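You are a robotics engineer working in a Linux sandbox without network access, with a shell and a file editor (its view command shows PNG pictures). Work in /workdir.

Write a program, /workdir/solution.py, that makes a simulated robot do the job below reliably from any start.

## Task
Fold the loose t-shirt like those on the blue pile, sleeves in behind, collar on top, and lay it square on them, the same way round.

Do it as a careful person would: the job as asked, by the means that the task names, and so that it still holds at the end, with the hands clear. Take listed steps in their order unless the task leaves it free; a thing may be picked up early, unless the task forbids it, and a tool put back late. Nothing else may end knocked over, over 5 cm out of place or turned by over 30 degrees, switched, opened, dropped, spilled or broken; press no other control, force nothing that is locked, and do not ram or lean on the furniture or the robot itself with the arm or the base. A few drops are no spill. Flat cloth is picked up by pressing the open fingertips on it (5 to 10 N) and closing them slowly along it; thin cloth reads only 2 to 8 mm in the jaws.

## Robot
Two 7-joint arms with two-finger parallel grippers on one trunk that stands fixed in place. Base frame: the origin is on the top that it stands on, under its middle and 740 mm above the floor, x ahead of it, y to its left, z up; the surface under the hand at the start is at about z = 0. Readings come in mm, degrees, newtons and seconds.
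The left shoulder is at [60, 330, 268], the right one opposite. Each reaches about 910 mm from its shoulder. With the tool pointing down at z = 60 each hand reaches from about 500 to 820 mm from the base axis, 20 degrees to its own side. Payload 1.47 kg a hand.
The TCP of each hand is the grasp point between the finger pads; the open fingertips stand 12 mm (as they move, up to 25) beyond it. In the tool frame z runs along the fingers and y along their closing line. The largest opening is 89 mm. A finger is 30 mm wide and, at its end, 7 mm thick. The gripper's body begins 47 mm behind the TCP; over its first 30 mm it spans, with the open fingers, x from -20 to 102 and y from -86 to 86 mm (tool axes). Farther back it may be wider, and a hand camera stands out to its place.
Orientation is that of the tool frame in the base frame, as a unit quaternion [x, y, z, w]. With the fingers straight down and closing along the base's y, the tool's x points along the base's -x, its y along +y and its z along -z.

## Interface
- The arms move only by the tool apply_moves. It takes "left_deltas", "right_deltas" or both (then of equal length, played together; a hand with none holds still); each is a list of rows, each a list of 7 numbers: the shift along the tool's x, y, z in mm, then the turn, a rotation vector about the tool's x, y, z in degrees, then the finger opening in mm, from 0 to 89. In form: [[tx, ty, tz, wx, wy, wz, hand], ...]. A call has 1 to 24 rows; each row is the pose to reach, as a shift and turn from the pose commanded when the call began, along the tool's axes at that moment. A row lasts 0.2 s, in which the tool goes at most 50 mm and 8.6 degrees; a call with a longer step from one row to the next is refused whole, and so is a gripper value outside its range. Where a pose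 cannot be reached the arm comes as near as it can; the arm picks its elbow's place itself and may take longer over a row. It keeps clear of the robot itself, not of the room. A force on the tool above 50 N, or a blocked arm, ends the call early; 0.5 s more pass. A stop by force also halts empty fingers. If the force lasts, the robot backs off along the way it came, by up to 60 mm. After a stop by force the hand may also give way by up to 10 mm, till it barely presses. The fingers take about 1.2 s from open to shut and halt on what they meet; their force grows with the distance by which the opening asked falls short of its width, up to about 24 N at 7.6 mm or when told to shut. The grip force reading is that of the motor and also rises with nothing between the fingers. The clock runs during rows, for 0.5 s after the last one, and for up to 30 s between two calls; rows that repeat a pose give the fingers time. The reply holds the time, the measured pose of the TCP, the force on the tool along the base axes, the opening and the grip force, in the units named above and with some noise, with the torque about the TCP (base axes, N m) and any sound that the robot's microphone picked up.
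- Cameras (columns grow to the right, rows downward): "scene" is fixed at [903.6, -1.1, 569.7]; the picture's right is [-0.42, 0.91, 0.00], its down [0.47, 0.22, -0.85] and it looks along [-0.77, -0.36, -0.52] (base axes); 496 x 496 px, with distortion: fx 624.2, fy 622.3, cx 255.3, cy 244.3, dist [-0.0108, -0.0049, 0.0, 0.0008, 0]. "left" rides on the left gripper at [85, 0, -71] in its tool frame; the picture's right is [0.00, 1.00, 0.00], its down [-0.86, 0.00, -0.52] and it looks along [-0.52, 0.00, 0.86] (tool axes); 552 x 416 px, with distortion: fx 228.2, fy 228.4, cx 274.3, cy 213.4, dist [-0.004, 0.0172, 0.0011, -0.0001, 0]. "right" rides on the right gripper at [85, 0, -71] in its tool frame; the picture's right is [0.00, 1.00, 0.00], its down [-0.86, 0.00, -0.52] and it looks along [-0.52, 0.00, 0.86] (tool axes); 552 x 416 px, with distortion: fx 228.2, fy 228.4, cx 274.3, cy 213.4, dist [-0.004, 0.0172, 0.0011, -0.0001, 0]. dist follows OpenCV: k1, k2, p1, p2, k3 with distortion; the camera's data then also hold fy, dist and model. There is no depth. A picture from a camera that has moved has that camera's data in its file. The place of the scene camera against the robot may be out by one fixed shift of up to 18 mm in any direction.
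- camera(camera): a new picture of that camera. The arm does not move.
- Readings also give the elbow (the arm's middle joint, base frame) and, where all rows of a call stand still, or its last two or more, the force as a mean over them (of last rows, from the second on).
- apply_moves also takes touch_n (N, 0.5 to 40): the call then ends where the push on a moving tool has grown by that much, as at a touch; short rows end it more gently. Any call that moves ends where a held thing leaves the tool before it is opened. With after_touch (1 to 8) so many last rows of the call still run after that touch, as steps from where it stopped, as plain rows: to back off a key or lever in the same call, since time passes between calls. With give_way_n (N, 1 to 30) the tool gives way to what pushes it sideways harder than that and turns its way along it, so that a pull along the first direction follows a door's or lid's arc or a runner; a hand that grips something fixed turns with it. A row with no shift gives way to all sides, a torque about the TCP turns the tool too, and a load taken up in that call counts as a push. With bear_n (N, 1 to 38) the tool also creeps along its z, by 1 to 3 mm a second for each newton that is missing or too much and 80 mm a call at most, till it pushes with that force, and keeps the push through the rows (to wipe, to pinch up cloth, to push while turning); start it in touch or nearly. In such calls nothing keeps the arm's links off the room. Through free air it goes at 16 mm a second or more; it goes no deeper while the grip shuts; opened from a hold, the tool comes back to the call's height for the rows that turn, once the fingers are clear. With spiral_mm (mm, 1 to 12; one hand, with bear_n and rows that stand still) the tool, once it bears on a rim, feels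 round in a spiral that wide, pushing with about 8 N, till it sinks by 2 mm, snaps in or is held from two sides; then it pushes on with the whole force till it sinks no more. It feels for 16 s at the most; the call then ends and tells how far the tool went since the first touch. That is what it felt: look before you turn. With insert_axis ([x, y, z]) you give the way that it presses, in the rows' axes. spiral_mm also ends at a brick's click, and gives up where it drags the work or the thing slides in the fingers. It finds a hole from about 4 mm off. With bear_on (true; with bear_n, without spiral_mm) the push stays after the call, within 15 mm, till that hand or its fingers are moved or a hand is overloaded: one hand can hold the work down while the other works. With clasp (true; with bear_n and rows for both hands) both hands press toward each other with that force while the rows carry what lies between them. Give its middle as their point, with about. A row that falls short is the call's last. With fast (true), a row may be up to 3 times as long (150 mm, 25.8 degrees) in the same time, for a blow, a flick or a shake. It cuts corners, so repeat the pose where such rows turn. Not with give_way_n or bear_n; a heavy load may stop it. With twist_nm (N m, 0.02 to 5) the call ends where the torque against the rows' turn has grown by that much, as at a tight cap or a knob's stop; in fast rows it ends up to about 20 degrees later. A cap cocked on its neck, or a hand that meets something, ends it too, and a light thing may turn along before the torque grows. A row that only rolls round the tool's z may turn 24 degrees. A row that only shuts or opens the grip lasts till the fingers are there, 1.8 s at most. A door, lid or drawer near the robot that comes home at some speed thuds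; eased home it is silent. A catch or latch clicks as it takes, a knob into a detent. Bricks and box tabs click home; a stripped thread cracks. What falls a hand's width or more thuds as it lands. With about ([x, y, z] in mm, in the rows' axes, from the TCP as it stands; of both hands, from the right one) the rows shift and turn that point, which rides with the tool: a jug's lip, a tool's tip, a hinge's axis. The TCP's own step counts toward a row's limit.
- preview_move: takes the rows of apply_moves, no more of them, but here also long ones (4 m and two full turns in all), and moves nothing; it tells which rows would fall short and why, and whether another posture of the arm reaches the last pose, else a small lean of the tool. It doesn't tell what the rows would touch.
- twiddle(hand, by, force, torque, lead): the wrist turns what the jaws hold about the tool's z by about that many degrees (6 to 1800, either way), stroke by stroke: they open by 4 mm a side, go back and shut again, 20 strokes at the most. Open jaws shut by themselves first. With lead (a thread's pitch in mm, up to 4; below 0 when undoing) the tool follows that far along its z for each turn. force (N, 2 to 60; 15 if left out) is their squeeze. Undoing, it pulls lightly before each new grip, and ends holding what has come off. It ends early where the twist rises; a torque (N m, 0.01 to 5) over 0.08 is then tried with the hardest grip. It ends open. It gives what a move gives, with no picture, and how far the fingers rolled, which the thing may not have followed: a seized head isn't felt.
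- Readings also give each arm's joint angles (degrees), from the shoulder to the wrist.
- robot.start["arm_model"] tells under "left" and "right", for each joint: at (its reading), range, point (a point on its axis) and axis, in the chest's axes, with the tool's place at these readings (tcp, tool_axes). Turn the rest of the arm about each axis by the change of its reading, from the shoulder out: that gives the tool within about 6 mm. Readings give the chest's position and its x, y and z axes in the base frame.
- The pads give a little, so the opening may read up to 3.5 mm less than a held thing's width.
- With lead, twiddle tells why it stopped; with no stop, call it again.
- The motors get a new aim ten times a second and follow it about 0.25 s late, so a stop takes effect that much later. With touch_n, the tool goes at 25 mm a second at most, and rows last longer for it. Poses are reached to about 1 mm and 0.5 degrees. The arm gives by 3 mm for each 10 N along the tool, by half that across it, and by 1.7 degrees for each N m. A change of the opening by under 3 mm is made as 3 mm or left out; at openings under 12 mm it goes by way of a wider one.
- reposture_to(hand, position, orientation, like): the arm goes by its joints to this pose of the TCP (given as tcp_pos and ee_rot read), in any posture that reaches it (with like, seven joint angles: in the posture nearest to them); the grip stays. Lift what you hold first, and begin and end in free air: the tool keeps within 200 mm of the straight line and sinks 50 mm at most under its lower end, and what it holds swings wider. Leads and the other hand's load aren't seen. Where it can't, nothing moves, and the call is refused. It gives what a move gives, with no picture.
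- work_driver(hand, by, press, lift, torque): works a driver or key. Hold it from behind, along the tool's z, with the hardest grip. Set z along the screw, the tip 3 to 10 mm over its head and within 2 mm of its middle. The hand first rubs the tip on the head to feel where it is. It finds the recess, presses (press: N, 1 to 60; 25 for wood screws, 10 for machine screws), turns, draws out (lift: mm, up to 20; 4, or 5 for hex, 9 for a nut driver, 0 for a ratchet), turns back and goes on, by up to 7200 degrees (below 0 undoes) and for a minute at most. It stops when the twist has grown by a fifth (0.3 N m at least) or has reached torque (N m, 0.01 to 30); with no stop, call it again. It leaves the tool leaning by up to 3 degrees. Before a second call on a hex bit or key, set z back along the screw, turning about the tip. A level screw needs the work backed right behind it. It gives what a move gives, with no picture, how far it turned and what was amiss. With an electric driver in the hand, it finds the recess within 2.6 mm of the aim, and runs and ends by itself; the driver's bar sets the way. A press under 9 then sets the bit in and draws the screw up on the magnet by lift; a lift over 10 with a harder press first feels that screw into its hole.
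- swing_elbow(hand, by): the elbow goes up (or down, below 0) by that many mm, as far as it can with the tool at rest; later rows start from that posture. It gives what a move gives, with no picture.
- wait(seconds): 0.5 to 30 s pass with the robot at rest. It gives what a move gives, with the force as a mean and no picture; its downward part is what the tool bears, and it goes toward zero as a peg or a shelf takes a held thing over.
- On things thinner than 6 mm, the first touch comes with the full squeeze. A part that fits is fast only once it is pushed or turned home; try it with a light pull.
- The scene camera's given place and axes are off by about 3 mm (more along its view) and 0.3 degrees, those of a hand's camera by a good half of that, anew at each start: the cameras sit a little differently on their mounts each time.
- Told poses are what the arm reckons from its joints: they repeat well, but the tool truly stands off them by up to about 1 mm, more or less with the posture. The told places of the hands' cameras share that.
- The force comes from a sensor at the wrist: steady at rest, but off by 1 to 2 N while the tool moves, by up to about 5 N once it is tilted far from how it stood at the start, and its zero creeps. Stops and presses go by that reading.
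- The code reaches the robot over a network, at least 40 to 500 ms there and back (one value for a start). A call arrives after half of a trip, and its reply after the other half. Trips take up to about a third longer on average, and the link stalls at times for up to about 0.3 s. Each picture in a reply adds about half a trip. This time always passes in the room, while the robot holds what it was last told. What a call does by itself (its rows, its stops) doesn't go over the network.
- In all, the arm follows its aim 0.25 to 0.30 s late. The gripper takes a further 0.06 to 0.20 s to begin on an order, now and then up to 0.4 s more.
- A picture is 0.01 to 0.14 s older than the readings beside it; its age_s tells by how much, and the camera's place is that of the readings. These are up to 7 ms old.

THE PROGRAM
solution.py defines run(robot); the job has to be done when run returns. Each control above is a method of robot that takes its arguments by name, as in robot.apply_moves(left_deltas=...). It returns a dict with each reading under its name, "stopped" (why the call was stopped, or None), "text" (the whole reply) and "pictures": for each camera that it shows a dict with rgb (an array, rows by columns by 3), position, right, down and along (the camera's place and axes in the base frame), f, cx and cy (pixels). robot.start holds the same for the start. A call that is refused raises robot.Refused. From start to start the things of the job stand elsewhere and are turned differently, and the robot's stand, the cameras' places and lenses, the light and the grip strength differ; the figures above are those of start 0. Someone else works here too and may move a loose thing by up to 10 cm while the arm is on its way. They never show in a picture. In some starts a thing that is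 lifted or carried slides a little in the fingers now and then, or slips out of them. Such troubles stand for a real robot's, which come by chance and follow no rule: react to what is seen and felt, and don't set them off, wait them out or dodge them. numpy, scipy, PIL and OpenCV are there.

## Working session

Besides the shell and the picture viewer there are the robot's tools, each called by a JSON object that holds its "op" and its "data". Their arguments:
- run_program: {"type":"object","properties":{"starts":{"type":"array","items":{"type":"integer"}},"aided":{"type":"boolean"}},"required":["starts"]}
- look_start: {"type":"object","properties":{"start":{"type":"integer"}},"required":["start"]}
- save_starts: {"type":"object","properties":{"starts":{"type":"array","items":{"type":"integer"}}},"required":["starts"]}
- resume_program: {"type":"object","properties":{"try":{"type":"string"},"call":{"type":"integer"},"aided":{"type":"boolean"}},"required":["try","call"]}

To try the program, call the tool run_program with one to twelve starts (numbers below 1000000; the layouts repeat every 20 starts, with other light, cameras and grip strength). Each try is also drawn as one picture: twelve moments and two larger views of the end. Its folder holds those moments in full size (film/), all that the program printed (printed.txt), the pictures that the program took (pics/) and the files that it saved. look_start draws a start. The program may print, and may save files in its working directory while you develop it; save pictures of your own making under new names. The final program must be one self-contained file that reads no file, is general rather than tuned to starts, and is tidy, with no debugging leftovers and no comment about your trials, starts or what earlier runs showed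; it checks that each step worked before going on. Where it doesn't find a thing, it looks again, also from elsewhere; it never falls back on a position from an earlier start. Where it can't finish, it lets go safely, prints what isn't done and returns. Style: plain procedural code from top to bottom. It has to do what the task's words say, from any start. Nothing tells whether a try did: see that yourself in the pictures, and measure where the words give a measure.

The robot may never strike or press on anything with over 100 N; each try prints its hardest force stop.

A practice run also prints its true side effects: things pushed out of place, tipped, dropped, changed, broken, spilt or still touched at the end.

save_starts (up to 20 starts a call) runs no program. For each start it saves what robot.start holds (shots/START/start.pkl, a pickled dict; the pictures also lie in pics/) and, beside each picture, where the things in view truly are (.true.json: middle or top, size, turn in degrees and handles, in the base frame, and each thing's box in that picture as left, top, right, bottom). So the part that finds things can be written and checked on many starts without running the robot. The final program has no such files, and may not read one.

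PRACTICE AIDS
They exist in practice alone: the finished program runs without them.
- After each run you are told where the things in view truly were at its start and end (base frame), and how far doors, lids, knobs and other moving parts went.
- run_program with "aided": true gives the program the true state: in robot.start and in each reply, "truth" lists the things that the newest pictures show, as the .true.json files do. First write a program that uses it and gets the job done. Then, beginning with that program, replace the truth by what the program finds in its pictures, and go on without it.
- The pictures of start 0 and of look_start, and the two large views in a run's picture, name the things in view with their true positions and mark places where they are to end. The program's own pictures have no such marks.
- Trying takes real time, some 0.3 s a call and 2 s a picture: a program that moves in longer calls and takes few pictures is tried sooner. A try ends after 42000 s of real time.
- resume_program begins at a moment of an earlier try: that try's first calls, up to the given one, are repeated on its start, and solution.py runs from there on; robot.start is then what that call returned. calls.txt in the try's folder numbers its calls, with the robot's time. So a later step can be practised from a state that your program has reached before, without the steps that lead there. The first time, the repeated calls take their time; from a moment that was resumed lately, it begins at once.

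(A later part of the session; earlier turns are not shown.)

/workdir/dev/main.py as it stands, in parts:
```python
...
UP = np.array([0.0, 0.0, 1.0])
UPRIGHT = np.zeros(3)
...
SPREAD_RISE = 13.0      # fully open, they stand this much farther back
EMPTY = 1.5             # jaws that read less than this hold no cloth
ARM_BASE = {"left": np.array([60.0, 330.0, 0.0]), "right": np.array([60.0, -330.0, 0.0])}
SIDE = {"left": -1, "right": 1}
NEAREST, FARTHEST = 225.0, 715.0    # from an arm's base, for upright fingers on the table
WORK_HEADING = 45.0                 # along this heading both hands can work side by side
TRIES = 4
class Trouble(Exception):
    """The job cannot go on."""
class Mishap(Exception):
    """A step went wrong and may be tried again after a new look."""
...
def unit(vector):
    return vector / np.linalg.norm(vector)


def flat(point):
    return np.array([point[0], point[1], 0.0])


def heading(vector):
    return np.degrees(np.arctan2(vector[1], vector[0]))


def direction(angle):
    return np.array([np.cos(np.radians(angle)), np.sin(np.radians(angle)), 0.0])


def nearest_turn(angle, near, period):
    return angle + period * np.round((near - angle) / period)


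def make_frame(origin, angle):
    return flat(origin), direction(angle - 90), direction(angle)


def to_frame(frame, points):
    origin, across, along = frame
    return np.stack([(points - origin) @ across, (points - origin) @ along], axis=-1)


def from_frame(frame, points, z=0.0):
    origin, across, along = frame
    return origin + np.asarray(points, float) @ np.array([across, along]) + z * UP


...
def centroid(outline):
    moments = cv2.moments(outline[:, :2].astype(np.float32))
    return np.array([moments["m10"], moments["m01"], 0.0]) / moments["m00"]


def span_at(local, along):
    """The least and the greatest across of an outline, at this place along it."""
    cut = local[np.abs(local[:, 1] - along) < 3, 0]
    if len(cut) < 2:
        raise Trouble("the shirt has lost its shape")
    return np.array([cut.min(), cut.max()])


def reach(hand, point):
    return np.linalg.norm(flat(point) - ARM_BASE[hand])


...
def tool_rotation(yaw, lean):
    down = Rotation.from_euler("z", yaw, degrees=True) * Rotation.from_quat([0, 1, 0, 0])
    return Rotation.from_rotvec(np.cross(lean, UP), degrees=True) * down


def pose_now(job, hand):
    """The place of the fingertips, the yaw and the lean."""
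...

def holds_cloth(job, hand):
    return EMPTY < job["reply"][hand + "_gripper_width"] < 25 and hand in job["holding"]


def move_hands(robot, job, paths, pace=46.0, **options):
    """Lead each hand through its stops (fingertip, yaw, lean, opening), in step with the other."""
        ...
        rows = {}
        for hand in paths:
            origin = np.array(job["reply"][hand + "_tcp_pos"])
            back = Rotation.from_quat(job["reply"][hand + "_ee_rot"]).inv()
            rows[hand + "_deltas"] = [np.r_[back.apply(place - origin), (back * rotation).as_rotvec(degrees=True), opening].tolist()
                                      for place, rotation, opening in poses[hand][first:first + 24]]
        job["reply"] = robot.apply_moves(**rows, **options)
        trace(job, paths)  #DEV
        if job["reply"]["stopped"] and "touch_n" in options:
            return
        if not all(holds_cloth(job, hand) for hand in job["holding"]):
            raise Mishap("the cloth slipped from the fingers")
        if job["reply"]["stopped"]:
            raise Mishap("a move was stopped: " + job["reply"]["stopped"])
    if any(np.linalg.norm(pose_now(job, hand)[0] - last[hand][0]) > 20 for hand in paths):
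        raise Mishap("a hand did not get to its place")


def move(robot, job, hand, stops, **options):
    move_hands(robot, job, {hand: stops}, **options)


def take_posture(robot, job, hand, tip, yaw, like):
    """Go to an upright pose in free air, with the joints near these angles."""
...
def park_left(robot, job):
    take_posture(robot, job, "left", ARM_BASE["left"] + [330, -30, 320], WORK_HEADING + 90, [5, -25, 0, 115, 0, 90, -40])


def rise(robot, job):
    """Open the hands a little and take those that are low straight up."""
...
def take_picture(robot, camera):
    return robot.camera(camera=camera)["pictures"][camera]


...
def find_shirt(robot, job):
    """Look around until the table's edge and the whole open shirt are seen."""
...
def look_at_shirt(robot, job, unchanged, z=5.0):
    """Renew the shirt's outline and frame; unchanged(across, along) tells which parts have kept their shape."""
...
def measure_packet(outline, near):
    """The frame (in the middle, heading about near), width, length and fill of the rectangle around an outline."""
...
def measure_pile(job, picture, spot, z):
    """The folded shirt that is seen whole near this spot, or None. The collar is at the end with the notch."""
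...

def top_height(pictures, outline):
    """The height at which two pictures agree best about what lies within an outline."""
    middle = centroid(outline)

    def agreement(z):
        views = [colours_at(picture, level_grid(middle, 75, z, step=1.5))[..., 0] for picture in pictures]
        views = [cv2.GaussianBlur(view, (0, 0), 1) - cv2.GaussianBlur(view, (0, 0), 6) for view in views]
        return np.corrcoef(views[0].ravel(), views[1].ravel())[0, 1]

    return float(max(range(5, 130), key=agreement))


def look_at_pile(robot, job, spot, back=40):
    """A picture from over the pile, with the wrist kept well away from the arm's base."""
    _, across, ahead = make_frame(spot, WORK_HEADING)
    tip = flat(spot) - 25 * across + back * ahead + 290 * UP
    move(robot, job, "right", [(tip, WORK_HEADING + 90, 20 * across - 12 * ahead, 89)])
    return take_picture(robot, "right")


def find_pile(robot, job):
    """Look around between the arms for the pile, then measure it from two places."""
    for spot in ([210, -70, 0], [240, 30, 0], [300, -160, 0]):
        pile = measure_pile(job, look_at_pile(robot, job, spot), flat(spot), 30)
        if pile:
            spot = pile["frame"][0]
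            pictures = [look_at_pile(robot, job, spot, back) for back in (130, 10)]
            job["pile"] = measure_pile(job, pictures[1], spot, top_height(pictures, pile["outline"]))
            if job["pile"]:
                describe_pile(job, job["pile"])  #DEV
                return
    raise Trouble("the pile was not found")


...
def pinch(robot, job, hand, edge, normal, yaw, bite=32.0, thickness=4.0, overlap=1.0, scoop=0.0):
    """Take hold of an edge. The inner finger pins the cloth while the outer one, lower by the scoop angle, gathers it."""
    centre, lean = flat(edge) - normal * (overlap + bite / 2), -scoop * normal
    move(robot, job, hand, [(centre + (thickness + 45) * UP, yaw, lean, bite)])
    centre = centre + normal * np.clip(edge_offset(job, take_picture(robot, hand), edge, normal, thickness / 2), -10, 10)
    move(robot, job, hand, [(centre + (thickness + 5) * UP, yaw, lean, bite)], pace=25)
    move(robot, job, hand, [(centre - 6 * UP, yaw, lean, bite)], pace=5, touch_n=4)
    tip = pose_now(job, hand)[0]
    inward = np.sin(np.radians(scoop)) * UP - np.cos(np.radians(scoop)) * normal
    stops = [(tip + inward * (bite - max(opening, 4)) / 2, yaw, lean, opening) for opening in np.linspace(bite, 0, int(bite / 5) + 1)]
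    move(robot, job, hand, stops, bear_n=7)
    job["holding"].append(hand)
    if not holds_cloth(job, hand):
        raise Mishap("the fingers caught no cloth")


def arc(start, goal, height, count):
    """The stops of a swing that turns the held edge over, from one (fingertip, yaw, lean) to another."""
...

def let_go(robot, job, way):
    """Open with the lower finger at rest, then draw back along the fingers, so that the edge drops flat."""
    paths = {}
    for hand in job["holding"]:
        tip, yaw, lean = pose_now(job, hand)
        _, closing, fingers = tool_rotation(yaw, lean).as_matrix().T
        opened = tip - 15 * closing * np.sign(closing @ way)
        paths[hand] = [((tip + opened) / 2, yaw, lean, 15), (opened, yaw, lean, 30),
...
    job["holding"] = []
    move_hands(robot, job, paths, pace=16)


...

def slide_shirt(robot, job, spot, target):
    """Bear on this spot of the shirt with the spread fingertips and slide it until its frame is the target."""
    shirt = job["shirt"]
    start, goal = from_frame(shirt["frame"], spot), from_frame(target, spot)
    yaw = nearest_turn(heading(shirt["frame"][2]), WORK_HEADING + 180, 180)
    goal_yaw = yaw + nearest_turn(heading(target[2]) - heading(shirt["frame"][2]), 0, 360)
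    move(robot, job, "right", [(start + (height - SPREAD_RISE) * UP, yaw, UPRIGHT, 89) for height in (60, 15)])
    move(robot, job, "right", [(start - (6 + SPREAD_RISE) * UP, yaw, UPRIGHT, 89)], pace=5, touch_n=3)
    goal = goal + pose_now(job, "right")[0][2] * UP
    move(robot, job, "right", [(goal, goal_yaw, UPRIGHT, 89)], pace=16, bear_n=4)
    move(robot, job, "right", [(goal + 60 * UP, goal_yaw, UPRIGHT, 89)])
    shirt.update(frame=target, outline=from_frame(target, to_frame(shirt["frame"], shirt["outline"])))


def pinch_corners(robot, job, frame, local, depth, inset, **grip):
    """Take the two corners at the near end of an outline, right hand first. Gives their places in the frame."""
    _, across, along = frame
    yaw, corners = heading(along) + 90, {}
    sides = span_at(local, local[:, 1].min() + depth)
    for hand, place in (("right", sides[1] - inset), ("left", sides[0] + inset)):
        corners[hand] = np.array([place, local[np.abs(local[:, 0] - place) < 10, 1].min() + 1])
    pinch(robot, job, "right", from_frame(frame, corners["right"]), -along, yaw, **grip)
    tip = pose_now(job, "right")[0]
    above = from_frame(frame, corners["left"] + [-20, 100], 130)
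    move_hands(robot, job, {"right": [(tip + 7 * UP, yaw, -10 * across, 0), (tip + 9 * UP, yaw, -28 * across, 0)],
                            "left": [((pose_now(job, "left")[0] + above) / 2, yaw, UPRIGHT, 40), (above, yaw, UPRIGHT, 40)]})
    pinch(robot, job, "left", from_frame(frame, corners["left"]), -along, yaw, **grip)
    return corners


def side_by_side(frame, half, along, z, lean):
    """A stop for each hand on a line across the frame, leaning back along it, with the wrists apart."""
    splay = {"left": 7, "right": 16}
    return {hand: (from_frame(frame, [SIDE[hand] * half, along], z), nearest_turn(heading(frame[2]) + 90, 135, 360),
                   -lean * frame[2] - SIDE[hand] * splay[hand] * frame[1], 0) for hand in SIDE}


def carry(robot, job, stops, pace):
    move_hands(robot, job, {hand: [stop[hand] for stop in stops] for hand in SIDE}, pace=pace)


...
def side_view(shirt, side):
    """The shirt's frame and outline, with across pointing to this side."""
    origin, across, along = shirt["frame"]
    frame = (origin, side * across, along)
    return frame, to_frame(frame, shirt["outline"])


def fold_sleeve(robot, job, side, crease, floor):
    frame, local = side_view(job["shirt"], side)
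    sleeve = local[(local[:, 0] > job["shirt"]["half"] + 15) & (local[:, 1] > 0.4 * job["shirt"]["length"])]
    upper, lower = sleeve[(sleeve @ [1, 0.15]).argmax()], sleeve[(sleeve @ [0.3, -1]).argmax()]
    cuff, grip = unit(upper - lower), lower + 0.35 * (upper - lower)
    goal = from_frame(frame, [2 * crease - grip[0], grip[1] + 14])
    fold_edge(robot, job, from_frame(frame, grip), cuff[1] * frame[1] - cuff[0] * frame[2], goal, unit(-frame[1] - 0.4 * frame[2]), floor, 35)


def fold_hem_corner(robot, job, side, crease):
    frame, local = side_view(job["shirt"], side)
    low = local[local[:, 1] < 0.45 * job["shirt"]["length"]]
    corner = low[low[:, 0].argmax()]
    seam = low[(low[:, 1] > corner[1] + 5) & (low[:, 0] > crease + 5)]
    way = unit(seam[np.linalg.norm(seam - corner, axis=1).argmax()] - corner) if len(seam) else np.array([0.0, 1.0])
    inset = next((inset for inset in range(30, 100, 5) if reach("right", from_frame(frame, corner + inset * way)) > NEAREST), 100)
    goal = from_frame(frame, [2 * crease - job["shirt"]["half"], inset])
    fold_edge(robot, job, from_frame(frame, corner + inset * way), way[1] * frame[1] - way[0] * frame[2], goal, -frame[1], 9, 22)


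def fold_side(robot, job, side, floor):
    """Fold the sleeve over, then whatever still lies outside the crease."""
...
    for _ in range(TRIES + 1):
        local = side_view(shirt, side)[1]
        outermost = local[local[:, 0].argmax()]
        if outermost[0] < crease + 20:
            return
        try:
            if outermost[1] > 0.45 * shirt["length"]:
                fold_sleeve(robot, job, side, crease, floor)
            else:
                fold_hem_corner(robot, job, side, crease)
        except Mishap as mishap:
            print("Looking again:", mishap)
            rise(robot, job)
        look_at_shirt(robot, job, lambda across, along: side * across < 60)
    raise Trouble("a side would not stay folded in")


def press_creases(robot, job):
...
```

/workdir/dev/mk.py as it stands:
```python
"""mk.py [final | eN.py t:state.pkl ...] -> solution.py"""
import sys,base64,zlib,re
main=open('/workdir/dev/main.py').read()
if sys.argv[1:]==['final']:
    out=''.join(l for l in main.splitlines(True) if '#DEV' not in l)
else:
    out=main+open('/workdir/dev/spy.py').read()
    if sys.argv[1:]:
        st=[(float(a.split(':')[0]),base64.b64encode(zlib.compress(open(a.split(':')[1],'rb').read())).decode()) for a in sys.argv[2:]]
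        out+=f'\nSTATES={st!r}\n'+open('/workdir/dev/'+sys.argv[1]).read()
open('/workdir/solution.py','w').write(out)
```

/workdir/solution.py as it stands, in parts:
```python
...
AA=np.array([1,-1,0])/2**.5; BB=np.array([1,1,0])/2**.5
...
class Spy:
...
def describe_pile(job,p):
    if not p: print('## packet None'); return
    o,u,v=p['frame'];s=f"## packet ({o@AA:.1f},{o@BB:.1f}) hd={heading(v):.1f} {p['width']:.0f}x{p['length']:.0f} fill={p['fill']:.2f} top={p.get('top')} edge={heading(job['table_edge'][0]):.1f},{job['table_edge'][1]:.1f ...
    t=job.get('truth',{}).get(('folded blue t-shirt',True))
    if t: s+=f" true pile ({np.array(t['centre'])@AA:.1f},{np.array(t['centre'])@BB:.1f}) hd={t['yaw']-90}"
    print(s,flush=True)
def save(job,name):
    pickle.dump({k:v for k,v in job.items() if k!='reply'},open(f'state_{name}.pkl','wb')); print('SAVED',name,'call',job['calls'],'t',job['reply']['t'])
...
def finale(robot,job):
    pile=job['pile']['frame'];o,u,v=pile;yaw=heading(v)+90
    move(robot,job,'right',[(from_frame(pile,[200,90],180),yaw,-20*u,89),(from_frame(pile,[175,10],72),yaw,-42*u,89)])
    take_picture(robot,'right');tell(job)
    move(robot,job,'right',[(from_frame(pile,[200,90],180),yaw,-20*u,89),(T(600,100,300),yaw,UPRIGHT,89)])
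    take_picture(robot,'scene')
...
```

View /workdir/dev/v.png

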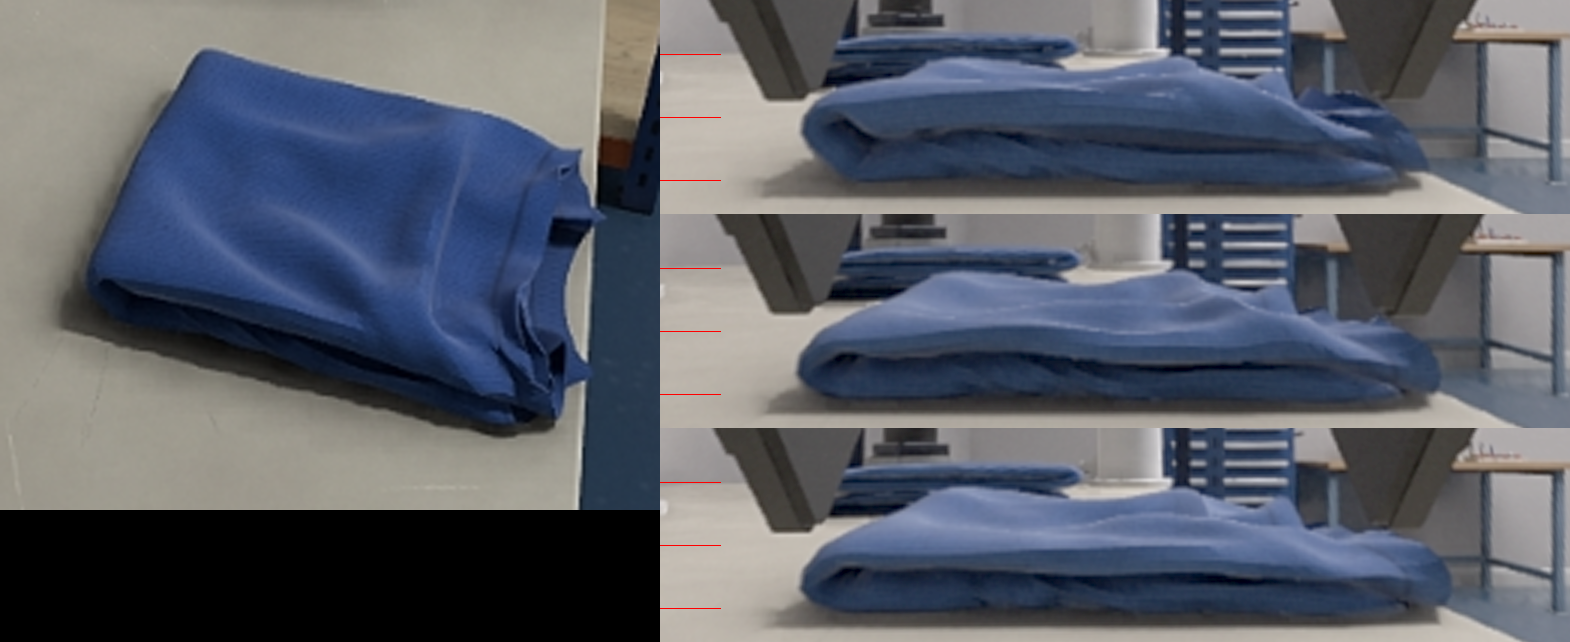

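```bash
cd /workdir; cp dev/main.py dev/main_v1.py; python3 - <<'E'
s=open('dev/main.py').read()
def rep(a,b,n=1):
    global s
    assert s.count(a)>=1,a
    s=s.replace(a,b)
rep('EMPTY = 1.5 ','EMPTY = 1.0 ')
rep('''    if any(np.linalg.norm(pose_now(job, hand)[0] - last[hand][0]) > 20 for hand in paths):
        raise Mishap("a hand did not get to its place")
''','')
rep('''def holds_cloth(job, hand):
    return EMPTY < job["reply"][hand + "_gripper_width"] < 25 and hand in job["holding"]
''','''def check_grip(job):
    """Strike the hands that have lost the cloth from the list of those that hold it."""
    empty = [hand for hand in job["holding"] if job["reply"][hand + "_gripper_width"] < EMPTY]
    job["holding"] = [hand for hand in job["holding"] if hand not in empty]
    if empty:
        raise Mishap(f"the {empty[0]} hand holds no cloth")
''')
rep('''        if job["reply"]["stopped"] and "touch_n" in options:
            return
        if not all(holds_cloth(job, hand) for hand in job["holding"]):
            raise Mishap("the cloth slipped from the fingers")
        if job["reply"]["stopped"]:
            raise Mishap("a move was stopped: " + job["reply"]["stopped"])
''','''        check_grip(job)
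        if job["reply"]["stopped"]:
            if "touch_n" in options:
                return
            raise Mishap("a move was stopped: " + job["reply"]["stopped"])
''')
rep('''    job["holding"].append(hand)
    if not holds_cloth(job, hand):
        raise Mishap("the fingers caught no cloth")
''','''    job["holding"].append(hand)
    check_grip(job)
''')
rep('''    move(robot, job, hand, [(centre + (thickness + 45) * UP, yaw, lean, bite)])
''','''    move(robot, job, hand, [(centre + (thickness + 45) * UP, yaw, lean, bite)])
    if np.linalg.norm(flat(pose_now(job, hand)[0]) - centre) > 15:
        raise Mishap(f"the {hand} hand does not reach the edge")
''')
# pile survey
rep('''def find_pile(robot, job):
    """Look around between the arms for the pile, then measure it from two places."""
    for spot in ([210, -70, 0], [240, 30, 0], [300, -160, 0]):
        pile = measure_pile(job, look_at_pile(robot, job, spot), flat(spot), 30)
        if pile:
            spot = pile["frame"][0]
            pictures = [look_at_pile(robot, job, spot, back) for back in (130, 10)]
            job["pile"] = measure_pile(job, pictures[1], spot, top_height(pictures, pile["outline"]))
            if job["pile"]:
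                describe_pile(job, job["pile"])  #DEV
                return
    raise Trouble("the pile was not found")
''','''def survey_pile(robot, job, spot):
    """The pile near this spot, measured from two places, or None."""
    pictures = [look_at_pile(robot, job, spot, back) for back in (130, 10)]
    pile = measure_pile(job, pictures[1], spot, top_height(pictures, spot))
    describe_pile(job, pile)  #DEV
    return pile


def find_pile(robot, job):
    """Look around between the arms for the pile."""
    for bearing, distance in ((60, 300), (63, 400), (35, 300), (85, 320)):
        spot = ARM_BASE["right"] + distance * direction(bearing)
        glimpse = measure_pile(job, look_at_pile(robot, job, spot), spot, 30)
        job["pile"] = glimpse and survey_pile(robot, job, glimpse["frame"][0])
        if job["pile"]:
            return
    raise Trouble("the pile was not found")
''')
rep('''def top_height(pictures, outline):
    """The height at which two pictures agree best about what lies within an outline."""
    middle = centroid(outline)

''','''def top_height(pictures, middle):
    """The height at which two pictures agree best about what lies around this spot."""
''')
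i=s.index('def let_go(');j=s.index('def slide_shirt(')
s=s[:i]+'''def let_go(robot, job, way, smooth):
    """Open with the lower finger at rest; then either wipe the edge down the way it points, or draw back from it."""
    paths = {}
    for hand in job["holding"]:
        tip, yaw, lean = pose_now(job, hand)
        _, closing, fingers = tool_rotation(yaw, lean).as_matrix().T
        opened, splay = tip - 15 * closing * np.sign(closing @ way), lean - (lean @ way) * way
        paths[hand] = [((tip + opened) / 2, yaw, lean, 15), (opened, yaw, lean, 30)]
        if smooth:
            paths[hand].append((tip + 6 * way + 7 * UP, yaw, splay - 8 * way, 30))
            paths[hand] += [(tip + ahead * way + z * UP, yaw, splay, 30) for ahead, z in ((36, 7), (40, -5), (40, -5), (40, 60))]
        else:
            paths[hand] += [(opened - 25 * fingers + 8 * way, yaw, lean, 30), (opened - 70 * fingers + 10 * UP, yaw, lean + 6 * way, 30)]
    job["holding"] = []
    move_hands(robot, job, paths, pace=16)


def fold_edge(robot, job, edge, normal, goal, way, floor, lean):
    """Pinch an edge with the right hand and turn it over onto the goal, where it points this way."""
    yaw = nearest_turn(heading(normal) + 90, WORK_HEADING + 180, 180)
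    pinch(robot, job, "right", edge, normal, yaw)
    start = pose_now(job, "right")
    tip = flat(goal) - 30 * way + (floor + 5) * UP
    span = np.linalg.norm(flat(tip - start[0]))
    end = (tip, nearest_turn(heading(way) + 90, yaw, 180), -lean * way)
    move(robot, job, "right", arc(start, end, max(30.0, 0.35 * span), int(max(8, span / 16))))
    let_go(robot, job, way, smooth=True)


def press(robot, job, frame, spots):
    """Pat the cloth flat with the fingertips at each spot (across, along, height to aim at), which takes about 10 N."""
    yaw, stops = heading(frame[2]) + 90, []
    for across, along, z in spots:
        if reach("right", from_frame(frame, [across, along])) > NEAREST:
            stops += [(from_frame(frame, [across, along], z + lift), yaw, UPRIGHT, 44) for lift in (44, 12, 0, 0, 44)]
    move(robot, job, "right", [(stops[0][0] + 30 * UP, yaw, UPRIGHT, 44), *stops])


'''+s[j:]
i=s.index('def fold_sleeve(')
s=s[:i]+'''def fold_sleeve(robot, job, side, crease, floor):
    frame, local = side_view(job["shirt"], side)
    sleeve = local[(local[:, 0] > job["shirt"]["half"] + 15) & (local[:, 1] > 0.4 * job["shirt"]["length"])]
    upper, lower = sleeve[(sleeve @ [1, 0.15]).argmax()], sleeve[(sleeve @ [0.3, -1]).argmax()]
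    cuff, grip = unit(upper - lower + [0, 1]), lower + 0.35 * (upper - lower)
    goal = from_frame(frame, [2 * crease - grip[0], grip[1] + 14])
    fold_edge(robot, job, from_frame(frame, grip), cuff[1] * frame[1] - cuff[0] * frame[2], goal, unit(-frame[1] - 0.4 * frame[2]), floor, 35)


def fold_hem_corner(robot, job, side, crease):
    frame, local = side_view(job["shirt"], side)
    low = local[local[:, 1] < 0.45 * job["shirt"]["length"]]
    corner = low[low[:, 0].argmax()]
    seam = low[(low[:, 1] > corner[1] + 5) & (low[:, 0] > crease + 5)]
    way = unit(seam[np.linalg.norm(seam - corner, axis=1).argmax()] - corner) if len(seam) else np.array([0.0, 1.0])
    inset = next((inset for inset in range(30, 100, 5) if reach("right", from_frame(frame, corner + inset * way)) > NEAREST), 100)
    goal = from_frame(frame, [2 * crease - job["shirt"]["half"], inset])
    fold_edge(robot, job, from_frame(frame, corner + inset * way), way[1] * frame[1] - way[0] * frame[2], goal, -frame[1], 9, 22)


def fold_bulge(robot, job, side, crease, outermost, floor):
    frame = side_view(job["shirt"], side)[0]
    goal = from_frame(frame, [2 * crease - outermost[0], outermost[1]])
    fold_edge(robot, job, from_frame(frame, outermost), frame[1], goal, -frame[1], floor, 22)


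def fold_side(robot, job, side, floor):
    """Fold the sleeve over, then whatever still lies outside the crease."""
    shirt, crease = job["shirt"], job["pile"]["width"] / 2 + 8
    for attempt in range(TRIES + 2):
        local = side_view(shirt, side)[1]
        outermost = local[local[:, 0].argmax()]
        if outermost[0] < crease + 18:
            return
        if attempt > TRIES:
            raise Trouble("a side would not stay folded in")
        try:
            if outermost[1] < 0.45 * shirt["length"]:
                fold_hem_corner(robot, job, side, crease)
            elif outermost[0] > shirt["half"] + 40:
                fold_sleeve(robot, job, side, crease, floor)
            else:
                fold_bulge(robot, job, side, crease, outermost, floor)
        except Mishap as mishap:
            print("Looking again:", mishap)
            rise(robot, job)
        look_at_shirt(robot, job, lambda across, along: side * across < 60)


def make_strip(robot, job):
    """Fold both sides in and press their creases and the sleeves."""
    shirt = job["shirt"]
    fold_side(robot, job, 1, floor=9)
    fold_side(robot, job, -1, floor=14)
    save(job, "strip")  #DEV
    local = to_frame(shirt["frame"], shirt["outline"])
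    places = shirt["length"] * np.array([0.18, 0.41, 0.64, 0.86])
    press(robot, job, shirt["frame"], [*[(span_at(local, place)[1] - 12, place, -3) for place in places],
                                       *[(0, shirt["length"] * part, 2) for part in (0.75, 0.63)],
                                       *[(span_at(local, place)[0] + 12, place, -3) for place in places[::-1]]])
    look_at_shirt(robot, job, lambda across, along: along > 0)


def work_site(job):
    """The frame for the strip: the hem within both hands' reach, the whole of it on the table and clear of the pile."""
    length, (normal, limit) = job["shirt"]["length"], job["table_edge"]
    strip = np.array([[across, along] for across in (-100, 100) for along in np.linspace(0, length - 20, 12)])
    pile = cKDTree(job["pile"]["outline"])

    def margin(frame):
        grip, points = from_frame(frame, [-72, 17]), from_frame(frame, strip)
        return min(FARTHEST - reach("left", grip), reach("right", grip) - 165, limit + 5 - (points @ normal).max(),
                   (pile.query(points)[0].min() - 15) / 2) - 2 * abs(heading(frame[2]) - WORK_HEADING + 2)

    sites = [make_frame(ARM_BASE["right"] + [x, y, 0], angle) for x in range(180, 280, 5) for y in range(-140, -40, 5)
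             for angle in WORK_HEADING + np.arange(-22, 1, 5)]
    return max(sites, key=margin)


def bring_within_reach(robot, job):
    shirt, site = job["shirt"], work_site(job)
    print("site", site[0] @ AA, site[0] @ BB, heading(site[2]))  #DEV
    for _ in range(TRIES):
        ends = [[0, 0], [0, shirt["length"]]]
        if (np.linalg.norm(from_frame(shirt["frame"], ends) - from_frame(site, ends), axis=1) < [15, 35]).all():
            return
        along = 0.5 * shirt["length"]
        slide_shirt(robot, job, [span_at(to_frame(shirt["frame"], shirt["outline"]), along).mean(), along], site)
        look_at_shirt(robot, job, lambda across, along: along < 0.9 * shirt["length"])
    raise Trouble("the shirt could not be slid within reach of both hands")


def turn_hem_over(robot, job):
    shirt = job["shirt"]
    frame = shirt["frame"]
    _, across, along = frame
    local = to_frame(frame, shirt["outline"])
    half = pinch_corners(robot, job, frame, local, 30, 24, thickness=6)
    middle = np.mean([span_at(local, part * shirt["length"]).mean() for part in (0.75, 0.82, 0.88)])
    end = min(2 * (shirt["length"] - job["pile"]["length"]), shirt["length"] - 26)
    starts, paths = {hand: pose_now(job, hand) for hand in SIDE}, {}
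    for hand, splay in (("left", 15), ("right", 8)):
        tip, yaw, _ = starts[hand]
        goal = from_frame(frame, [middle + SIDE[hand] * half, end - to_frame(frame, tip)[1]], 19)
        paths[hand] = arc(starts[hand], (goal, yaw, -25 * along - SIDE[hand] * splay * across), 150, 24)
    try:
        move_hands(robot, job, paths)
    except Mishap:
        for hand in job["holding"]:
            done = np.argmin([np.linalg.norm(stop[0] - pose_now(job, hand)[0]) for stop in paths[hand]])
            back = (starts[hand][0] + 6 * UP - 5 * along, starts[hand][1], starts[hand][2], 0)
            paths[hand] = [*paths[hand][done::-1], back]
        if job["holding"]:
            move_hands(robot, job, {hand: paths[hand] for hand in job["holding"]})
            let_go(robot, job, -along, smooth=False)
        raise
    let_go(robot, job, along, smooth=True)


def fold_in_half(robot, job):
    """Fold the hem up to the collar, press the packet, and check it against the pile."""
    shirt = job["shirt"]
    for _ in range(TRIES):
        bring_within_reach(robot, job)
        save(job, "slid")  #DEV
        try:
            turn_hem_over(robot, job)
        except Mishap as mishap:
            print("Looking again:", mishap)
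            rise(robot, job)
        park_left(robot, job)
        look_at_shirt(robot, job, lambda across, along: along > 0.6 * shirt["length"], z=10)
        if to_frame(shirt["frame"], shirt["outline"])[:, 1].min() > 0.2 * shirt["length"]:
            return
        fold_side(robot, job, 1, floor=9)
        fold_side(robot, job, -1, floor=14)
    raise Trouble("the hem could not be folded up")


def press_packet(robot, job):
    shirt, pile = job["shirt"], job["pile"]
    packet = measure_packet(shirt["outline"], heading(shirt["frame"][2]))
    describe_pile(job, packet)  #DEV
    if max(abs(packet[size] - pile[size]) for size in ("width", "length")) > 40 or packet["fill"] < 0.8:
        raise Trouble("the fold came out crooked")
    edge, fold = packet["width"] / 2 - 12, 35 - packet["length"] / 2
    press(robot, job, packet["frame"], [*[(edge, fold + along, 0) for along in (125, 70, 0)], (40, fold, 0), (0, fold, 0), (-40, fold, 0),
                                        *[(-edge, fold + along, 0) for along in (0, 70, 125)], (-35, fold + 95, 4), (35, fold + 95, 4)])
    look_at_shirt(robot, job, lambda across, along: along > 0, z=10)


def lift_packet(robot, job, high):
    """Take the packet by its fold and lift it until it hangs. Gives half the distance between the hands."""
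    packet = measure_packet(job["shirt"]["outline"], heading(job["shirt"]["frame"][2]))
    describe_pile(job, packet)  #DEV
    frame = packet["frame"]
    half = pinch_corners(robot, job, frame, to_frame(frame, packet["outline"]), 45, 28, bite=40, thickness=14, overlap=-2, scoop=12)
    job["home"] = make_frame((pose_now(job, "left")[0] + pose_now(job, "right")[0]) / 2, heading(frame[2])), half
    carry(robot, job, [side_by_side(job["home"][0], half, along, z, lean) for along, z, lean in ((10, 80, 0), (35, 190, 5), (35, high, 5))], 22)
    return half


def check_pile(robot, job, half, high):
    """Carry the packet to before the pile, where the hands' cameras see whether that still lies where it did."""
    for shift in (0, 0, 70, -60):
        frame, top = job["pile"]["frame"], job["pile"]["top"]
        carry(robot, job, [side_by_side(frame, half, 230 + shift, high, 5)], 30)
        seen = (measure_pile(job, take_picture(robot, "right"), frame[0], top)
                or measure_pile(job, take_picture(robot, "left"), frame[0], top))
        describe_pile(job, seen)  #DEV
        if seen:
            slant = 5 * seen["frame"][2]    # seen from here, the face of the fold adds to the outline
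            seen = make_frame(seen["frame"][0] - slant, heading(seen["frame"][2]))
            if np.linalg.norm(seen[0] - frame[0]) < 9 and abs(heading(seen[2]) - heading(frame[2])) < 3:
                return
            job["pile"]["frame"] = seen
    raise Trouble("the pile is no longer in sight")


def put_packet_back(robot, job):
    """Lay a packet that hangs from the hands down where it was taken."""
    frame, half = job["home"]
    if job["holding"] and pose_now(job, job["holding"][0])[0][2] > 60:
        high = pose_now(job, job["holding"][0])[0][2]
        descent = ((150, high), (150, 200), (100, 130), (45, 65), (0, 22))
        carry(robot, job, [side_by_side(frame, half, along, z, 0) for along, z in descent], 22)
    rise(robot, job)


def lay_on_pile(robot, job):
    shirt, top = job["shirt"], job["pile"]["top"]
    high, collar, fold = top + job["pile"]["length"] + 22, -job["pile"]["length"] / 2, job["pile"]["length"] / 2
    for _ in range(TRIES):
        job["home"] = None, None
        try:
            half = lift_packet(robot, job, high)
            check_pile(robot, job, half, high)
            break
        except Mishap as mishap:
            print("Looking again:", mishap)
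            put_packet_back(robot, job)
            park_left(robot, job)
            look_at_shirt(robot, job, lambda across, along: along > 0, z=10)
    else:
        raise Trouble("the packet could not be lifted")
    frame = job["pile"]["frame"]
    carry(robot, job, [side_by_side(frame, half, collar + 50, high, 52), side_by_side(frame, half, collar, high - 10, 55)], 30)
    descent = [(collar, 194), (collar + 36, 154), (0, 94), (fold - 61, 52), (fold - 36, 20)]
    carry(robot, job, [side_by_side(frame, half, along, top + z, 55) for along, z in descent], 15)
    let_go(robot, job, frame[2], smooth=False)
    park_left(robot, job)


def inspect_pile(robot, job):
    """The pile must have grown in height, but not in outline."""
    before = job["pile"]
    after = survey_pile(robot, job, before["frame"][0])
    if not after or after["top"] < before["top"] + 8:
        raise Trouble("the shirt is not seen on the pile")
    overhang = (np.abs(to_frame(before["frame"], after["outline"])).max(axis=0) - [before["width"] / 2, before["length"] / 2]).max()
    if overhang > 25 or after["frame"][2] @ before["frame"][2] < 0.98:
        raise Trouble(f"the shirt lies askew on the pile, {overhang:.0f} mm over its edge")
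    print(f"Done: the shirt lies folded on the pile, at most {max(overhang, 0):.0f} mm over its edges.")


def get_ready(robot, job):
    park_left(robot, job)
    take_posture(robot, job, "right", ARM_BASE["right"] + [450, 0, 380], WORK_HEADING + 180, [0, -3, 0, 95, 0, 85, -45])
    find_shirt(robot, job)
    find_pile(robot, job)


def run(robot):
    job = {"reply": robot.start, "holding": [], "home": (None, None)}
    robot = Spy(robot, job)  #DEV
    steps = [(get_ready, "finding the shirt and the pile"), (make_strip, "folding the sides in"),
             (fold_in_half, "folding it in half"), (press_packet, "pressing it"),
             (lay_on_pile, "laying it on the pile"), (inspect_pile, "the last check")]
    for number, (step, _) in enumerate(steps):
        try:
            step(robot, job)
            save(job, step.__name__)  #DEV
        except (Trouble, Mishap, robot.Refused) as trouble:
            print(f"Stopped: {trouble}. Not done: {', '.join(name for _, name in steps[number:])}.")
            rise(robot, job)
            return
    finale(robot, job)  #DEV
'''
rep('''    """Take the two corners at the near end of an outline, right hand first. Gives their places in the frame."""''','''    """Take the two corners at the near end of an outline, right hand first. Gives half the distance between them."""''')
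rep('''    return corners
''','''    return (corners["right"][0] - corners["left"][0]) / 2
''')
rep('''    move_hands(robot, job, {hand: [stop[hand] for stop in stops] for hand in SIDE}, pace=pace)''','''    move_hands(robot, job, {hand: [stop[hand] for stop in stops] for hand in job["holding"]}, pace=pace)''')
open('dev/main.py','w').write(s)
E
python3 dev/mk.py; python3 -m pyflakes solution.py; python3 -c "
import numpy as np
for b,d in ((60, 300), (63, 400), (35, 300), (85, 320)): print(np.array([60,-330])+d*np.array([np.cos(np.radians(b)),np.sin(np.radians(b))]))"
```

```text
[210.         -70.19237886]
[241.5961999   26.40260968]
[ 305.74561329 -157.92706909]
[ 87.88983768 -11.21769661]
python3.13: No module named pyflakes
```

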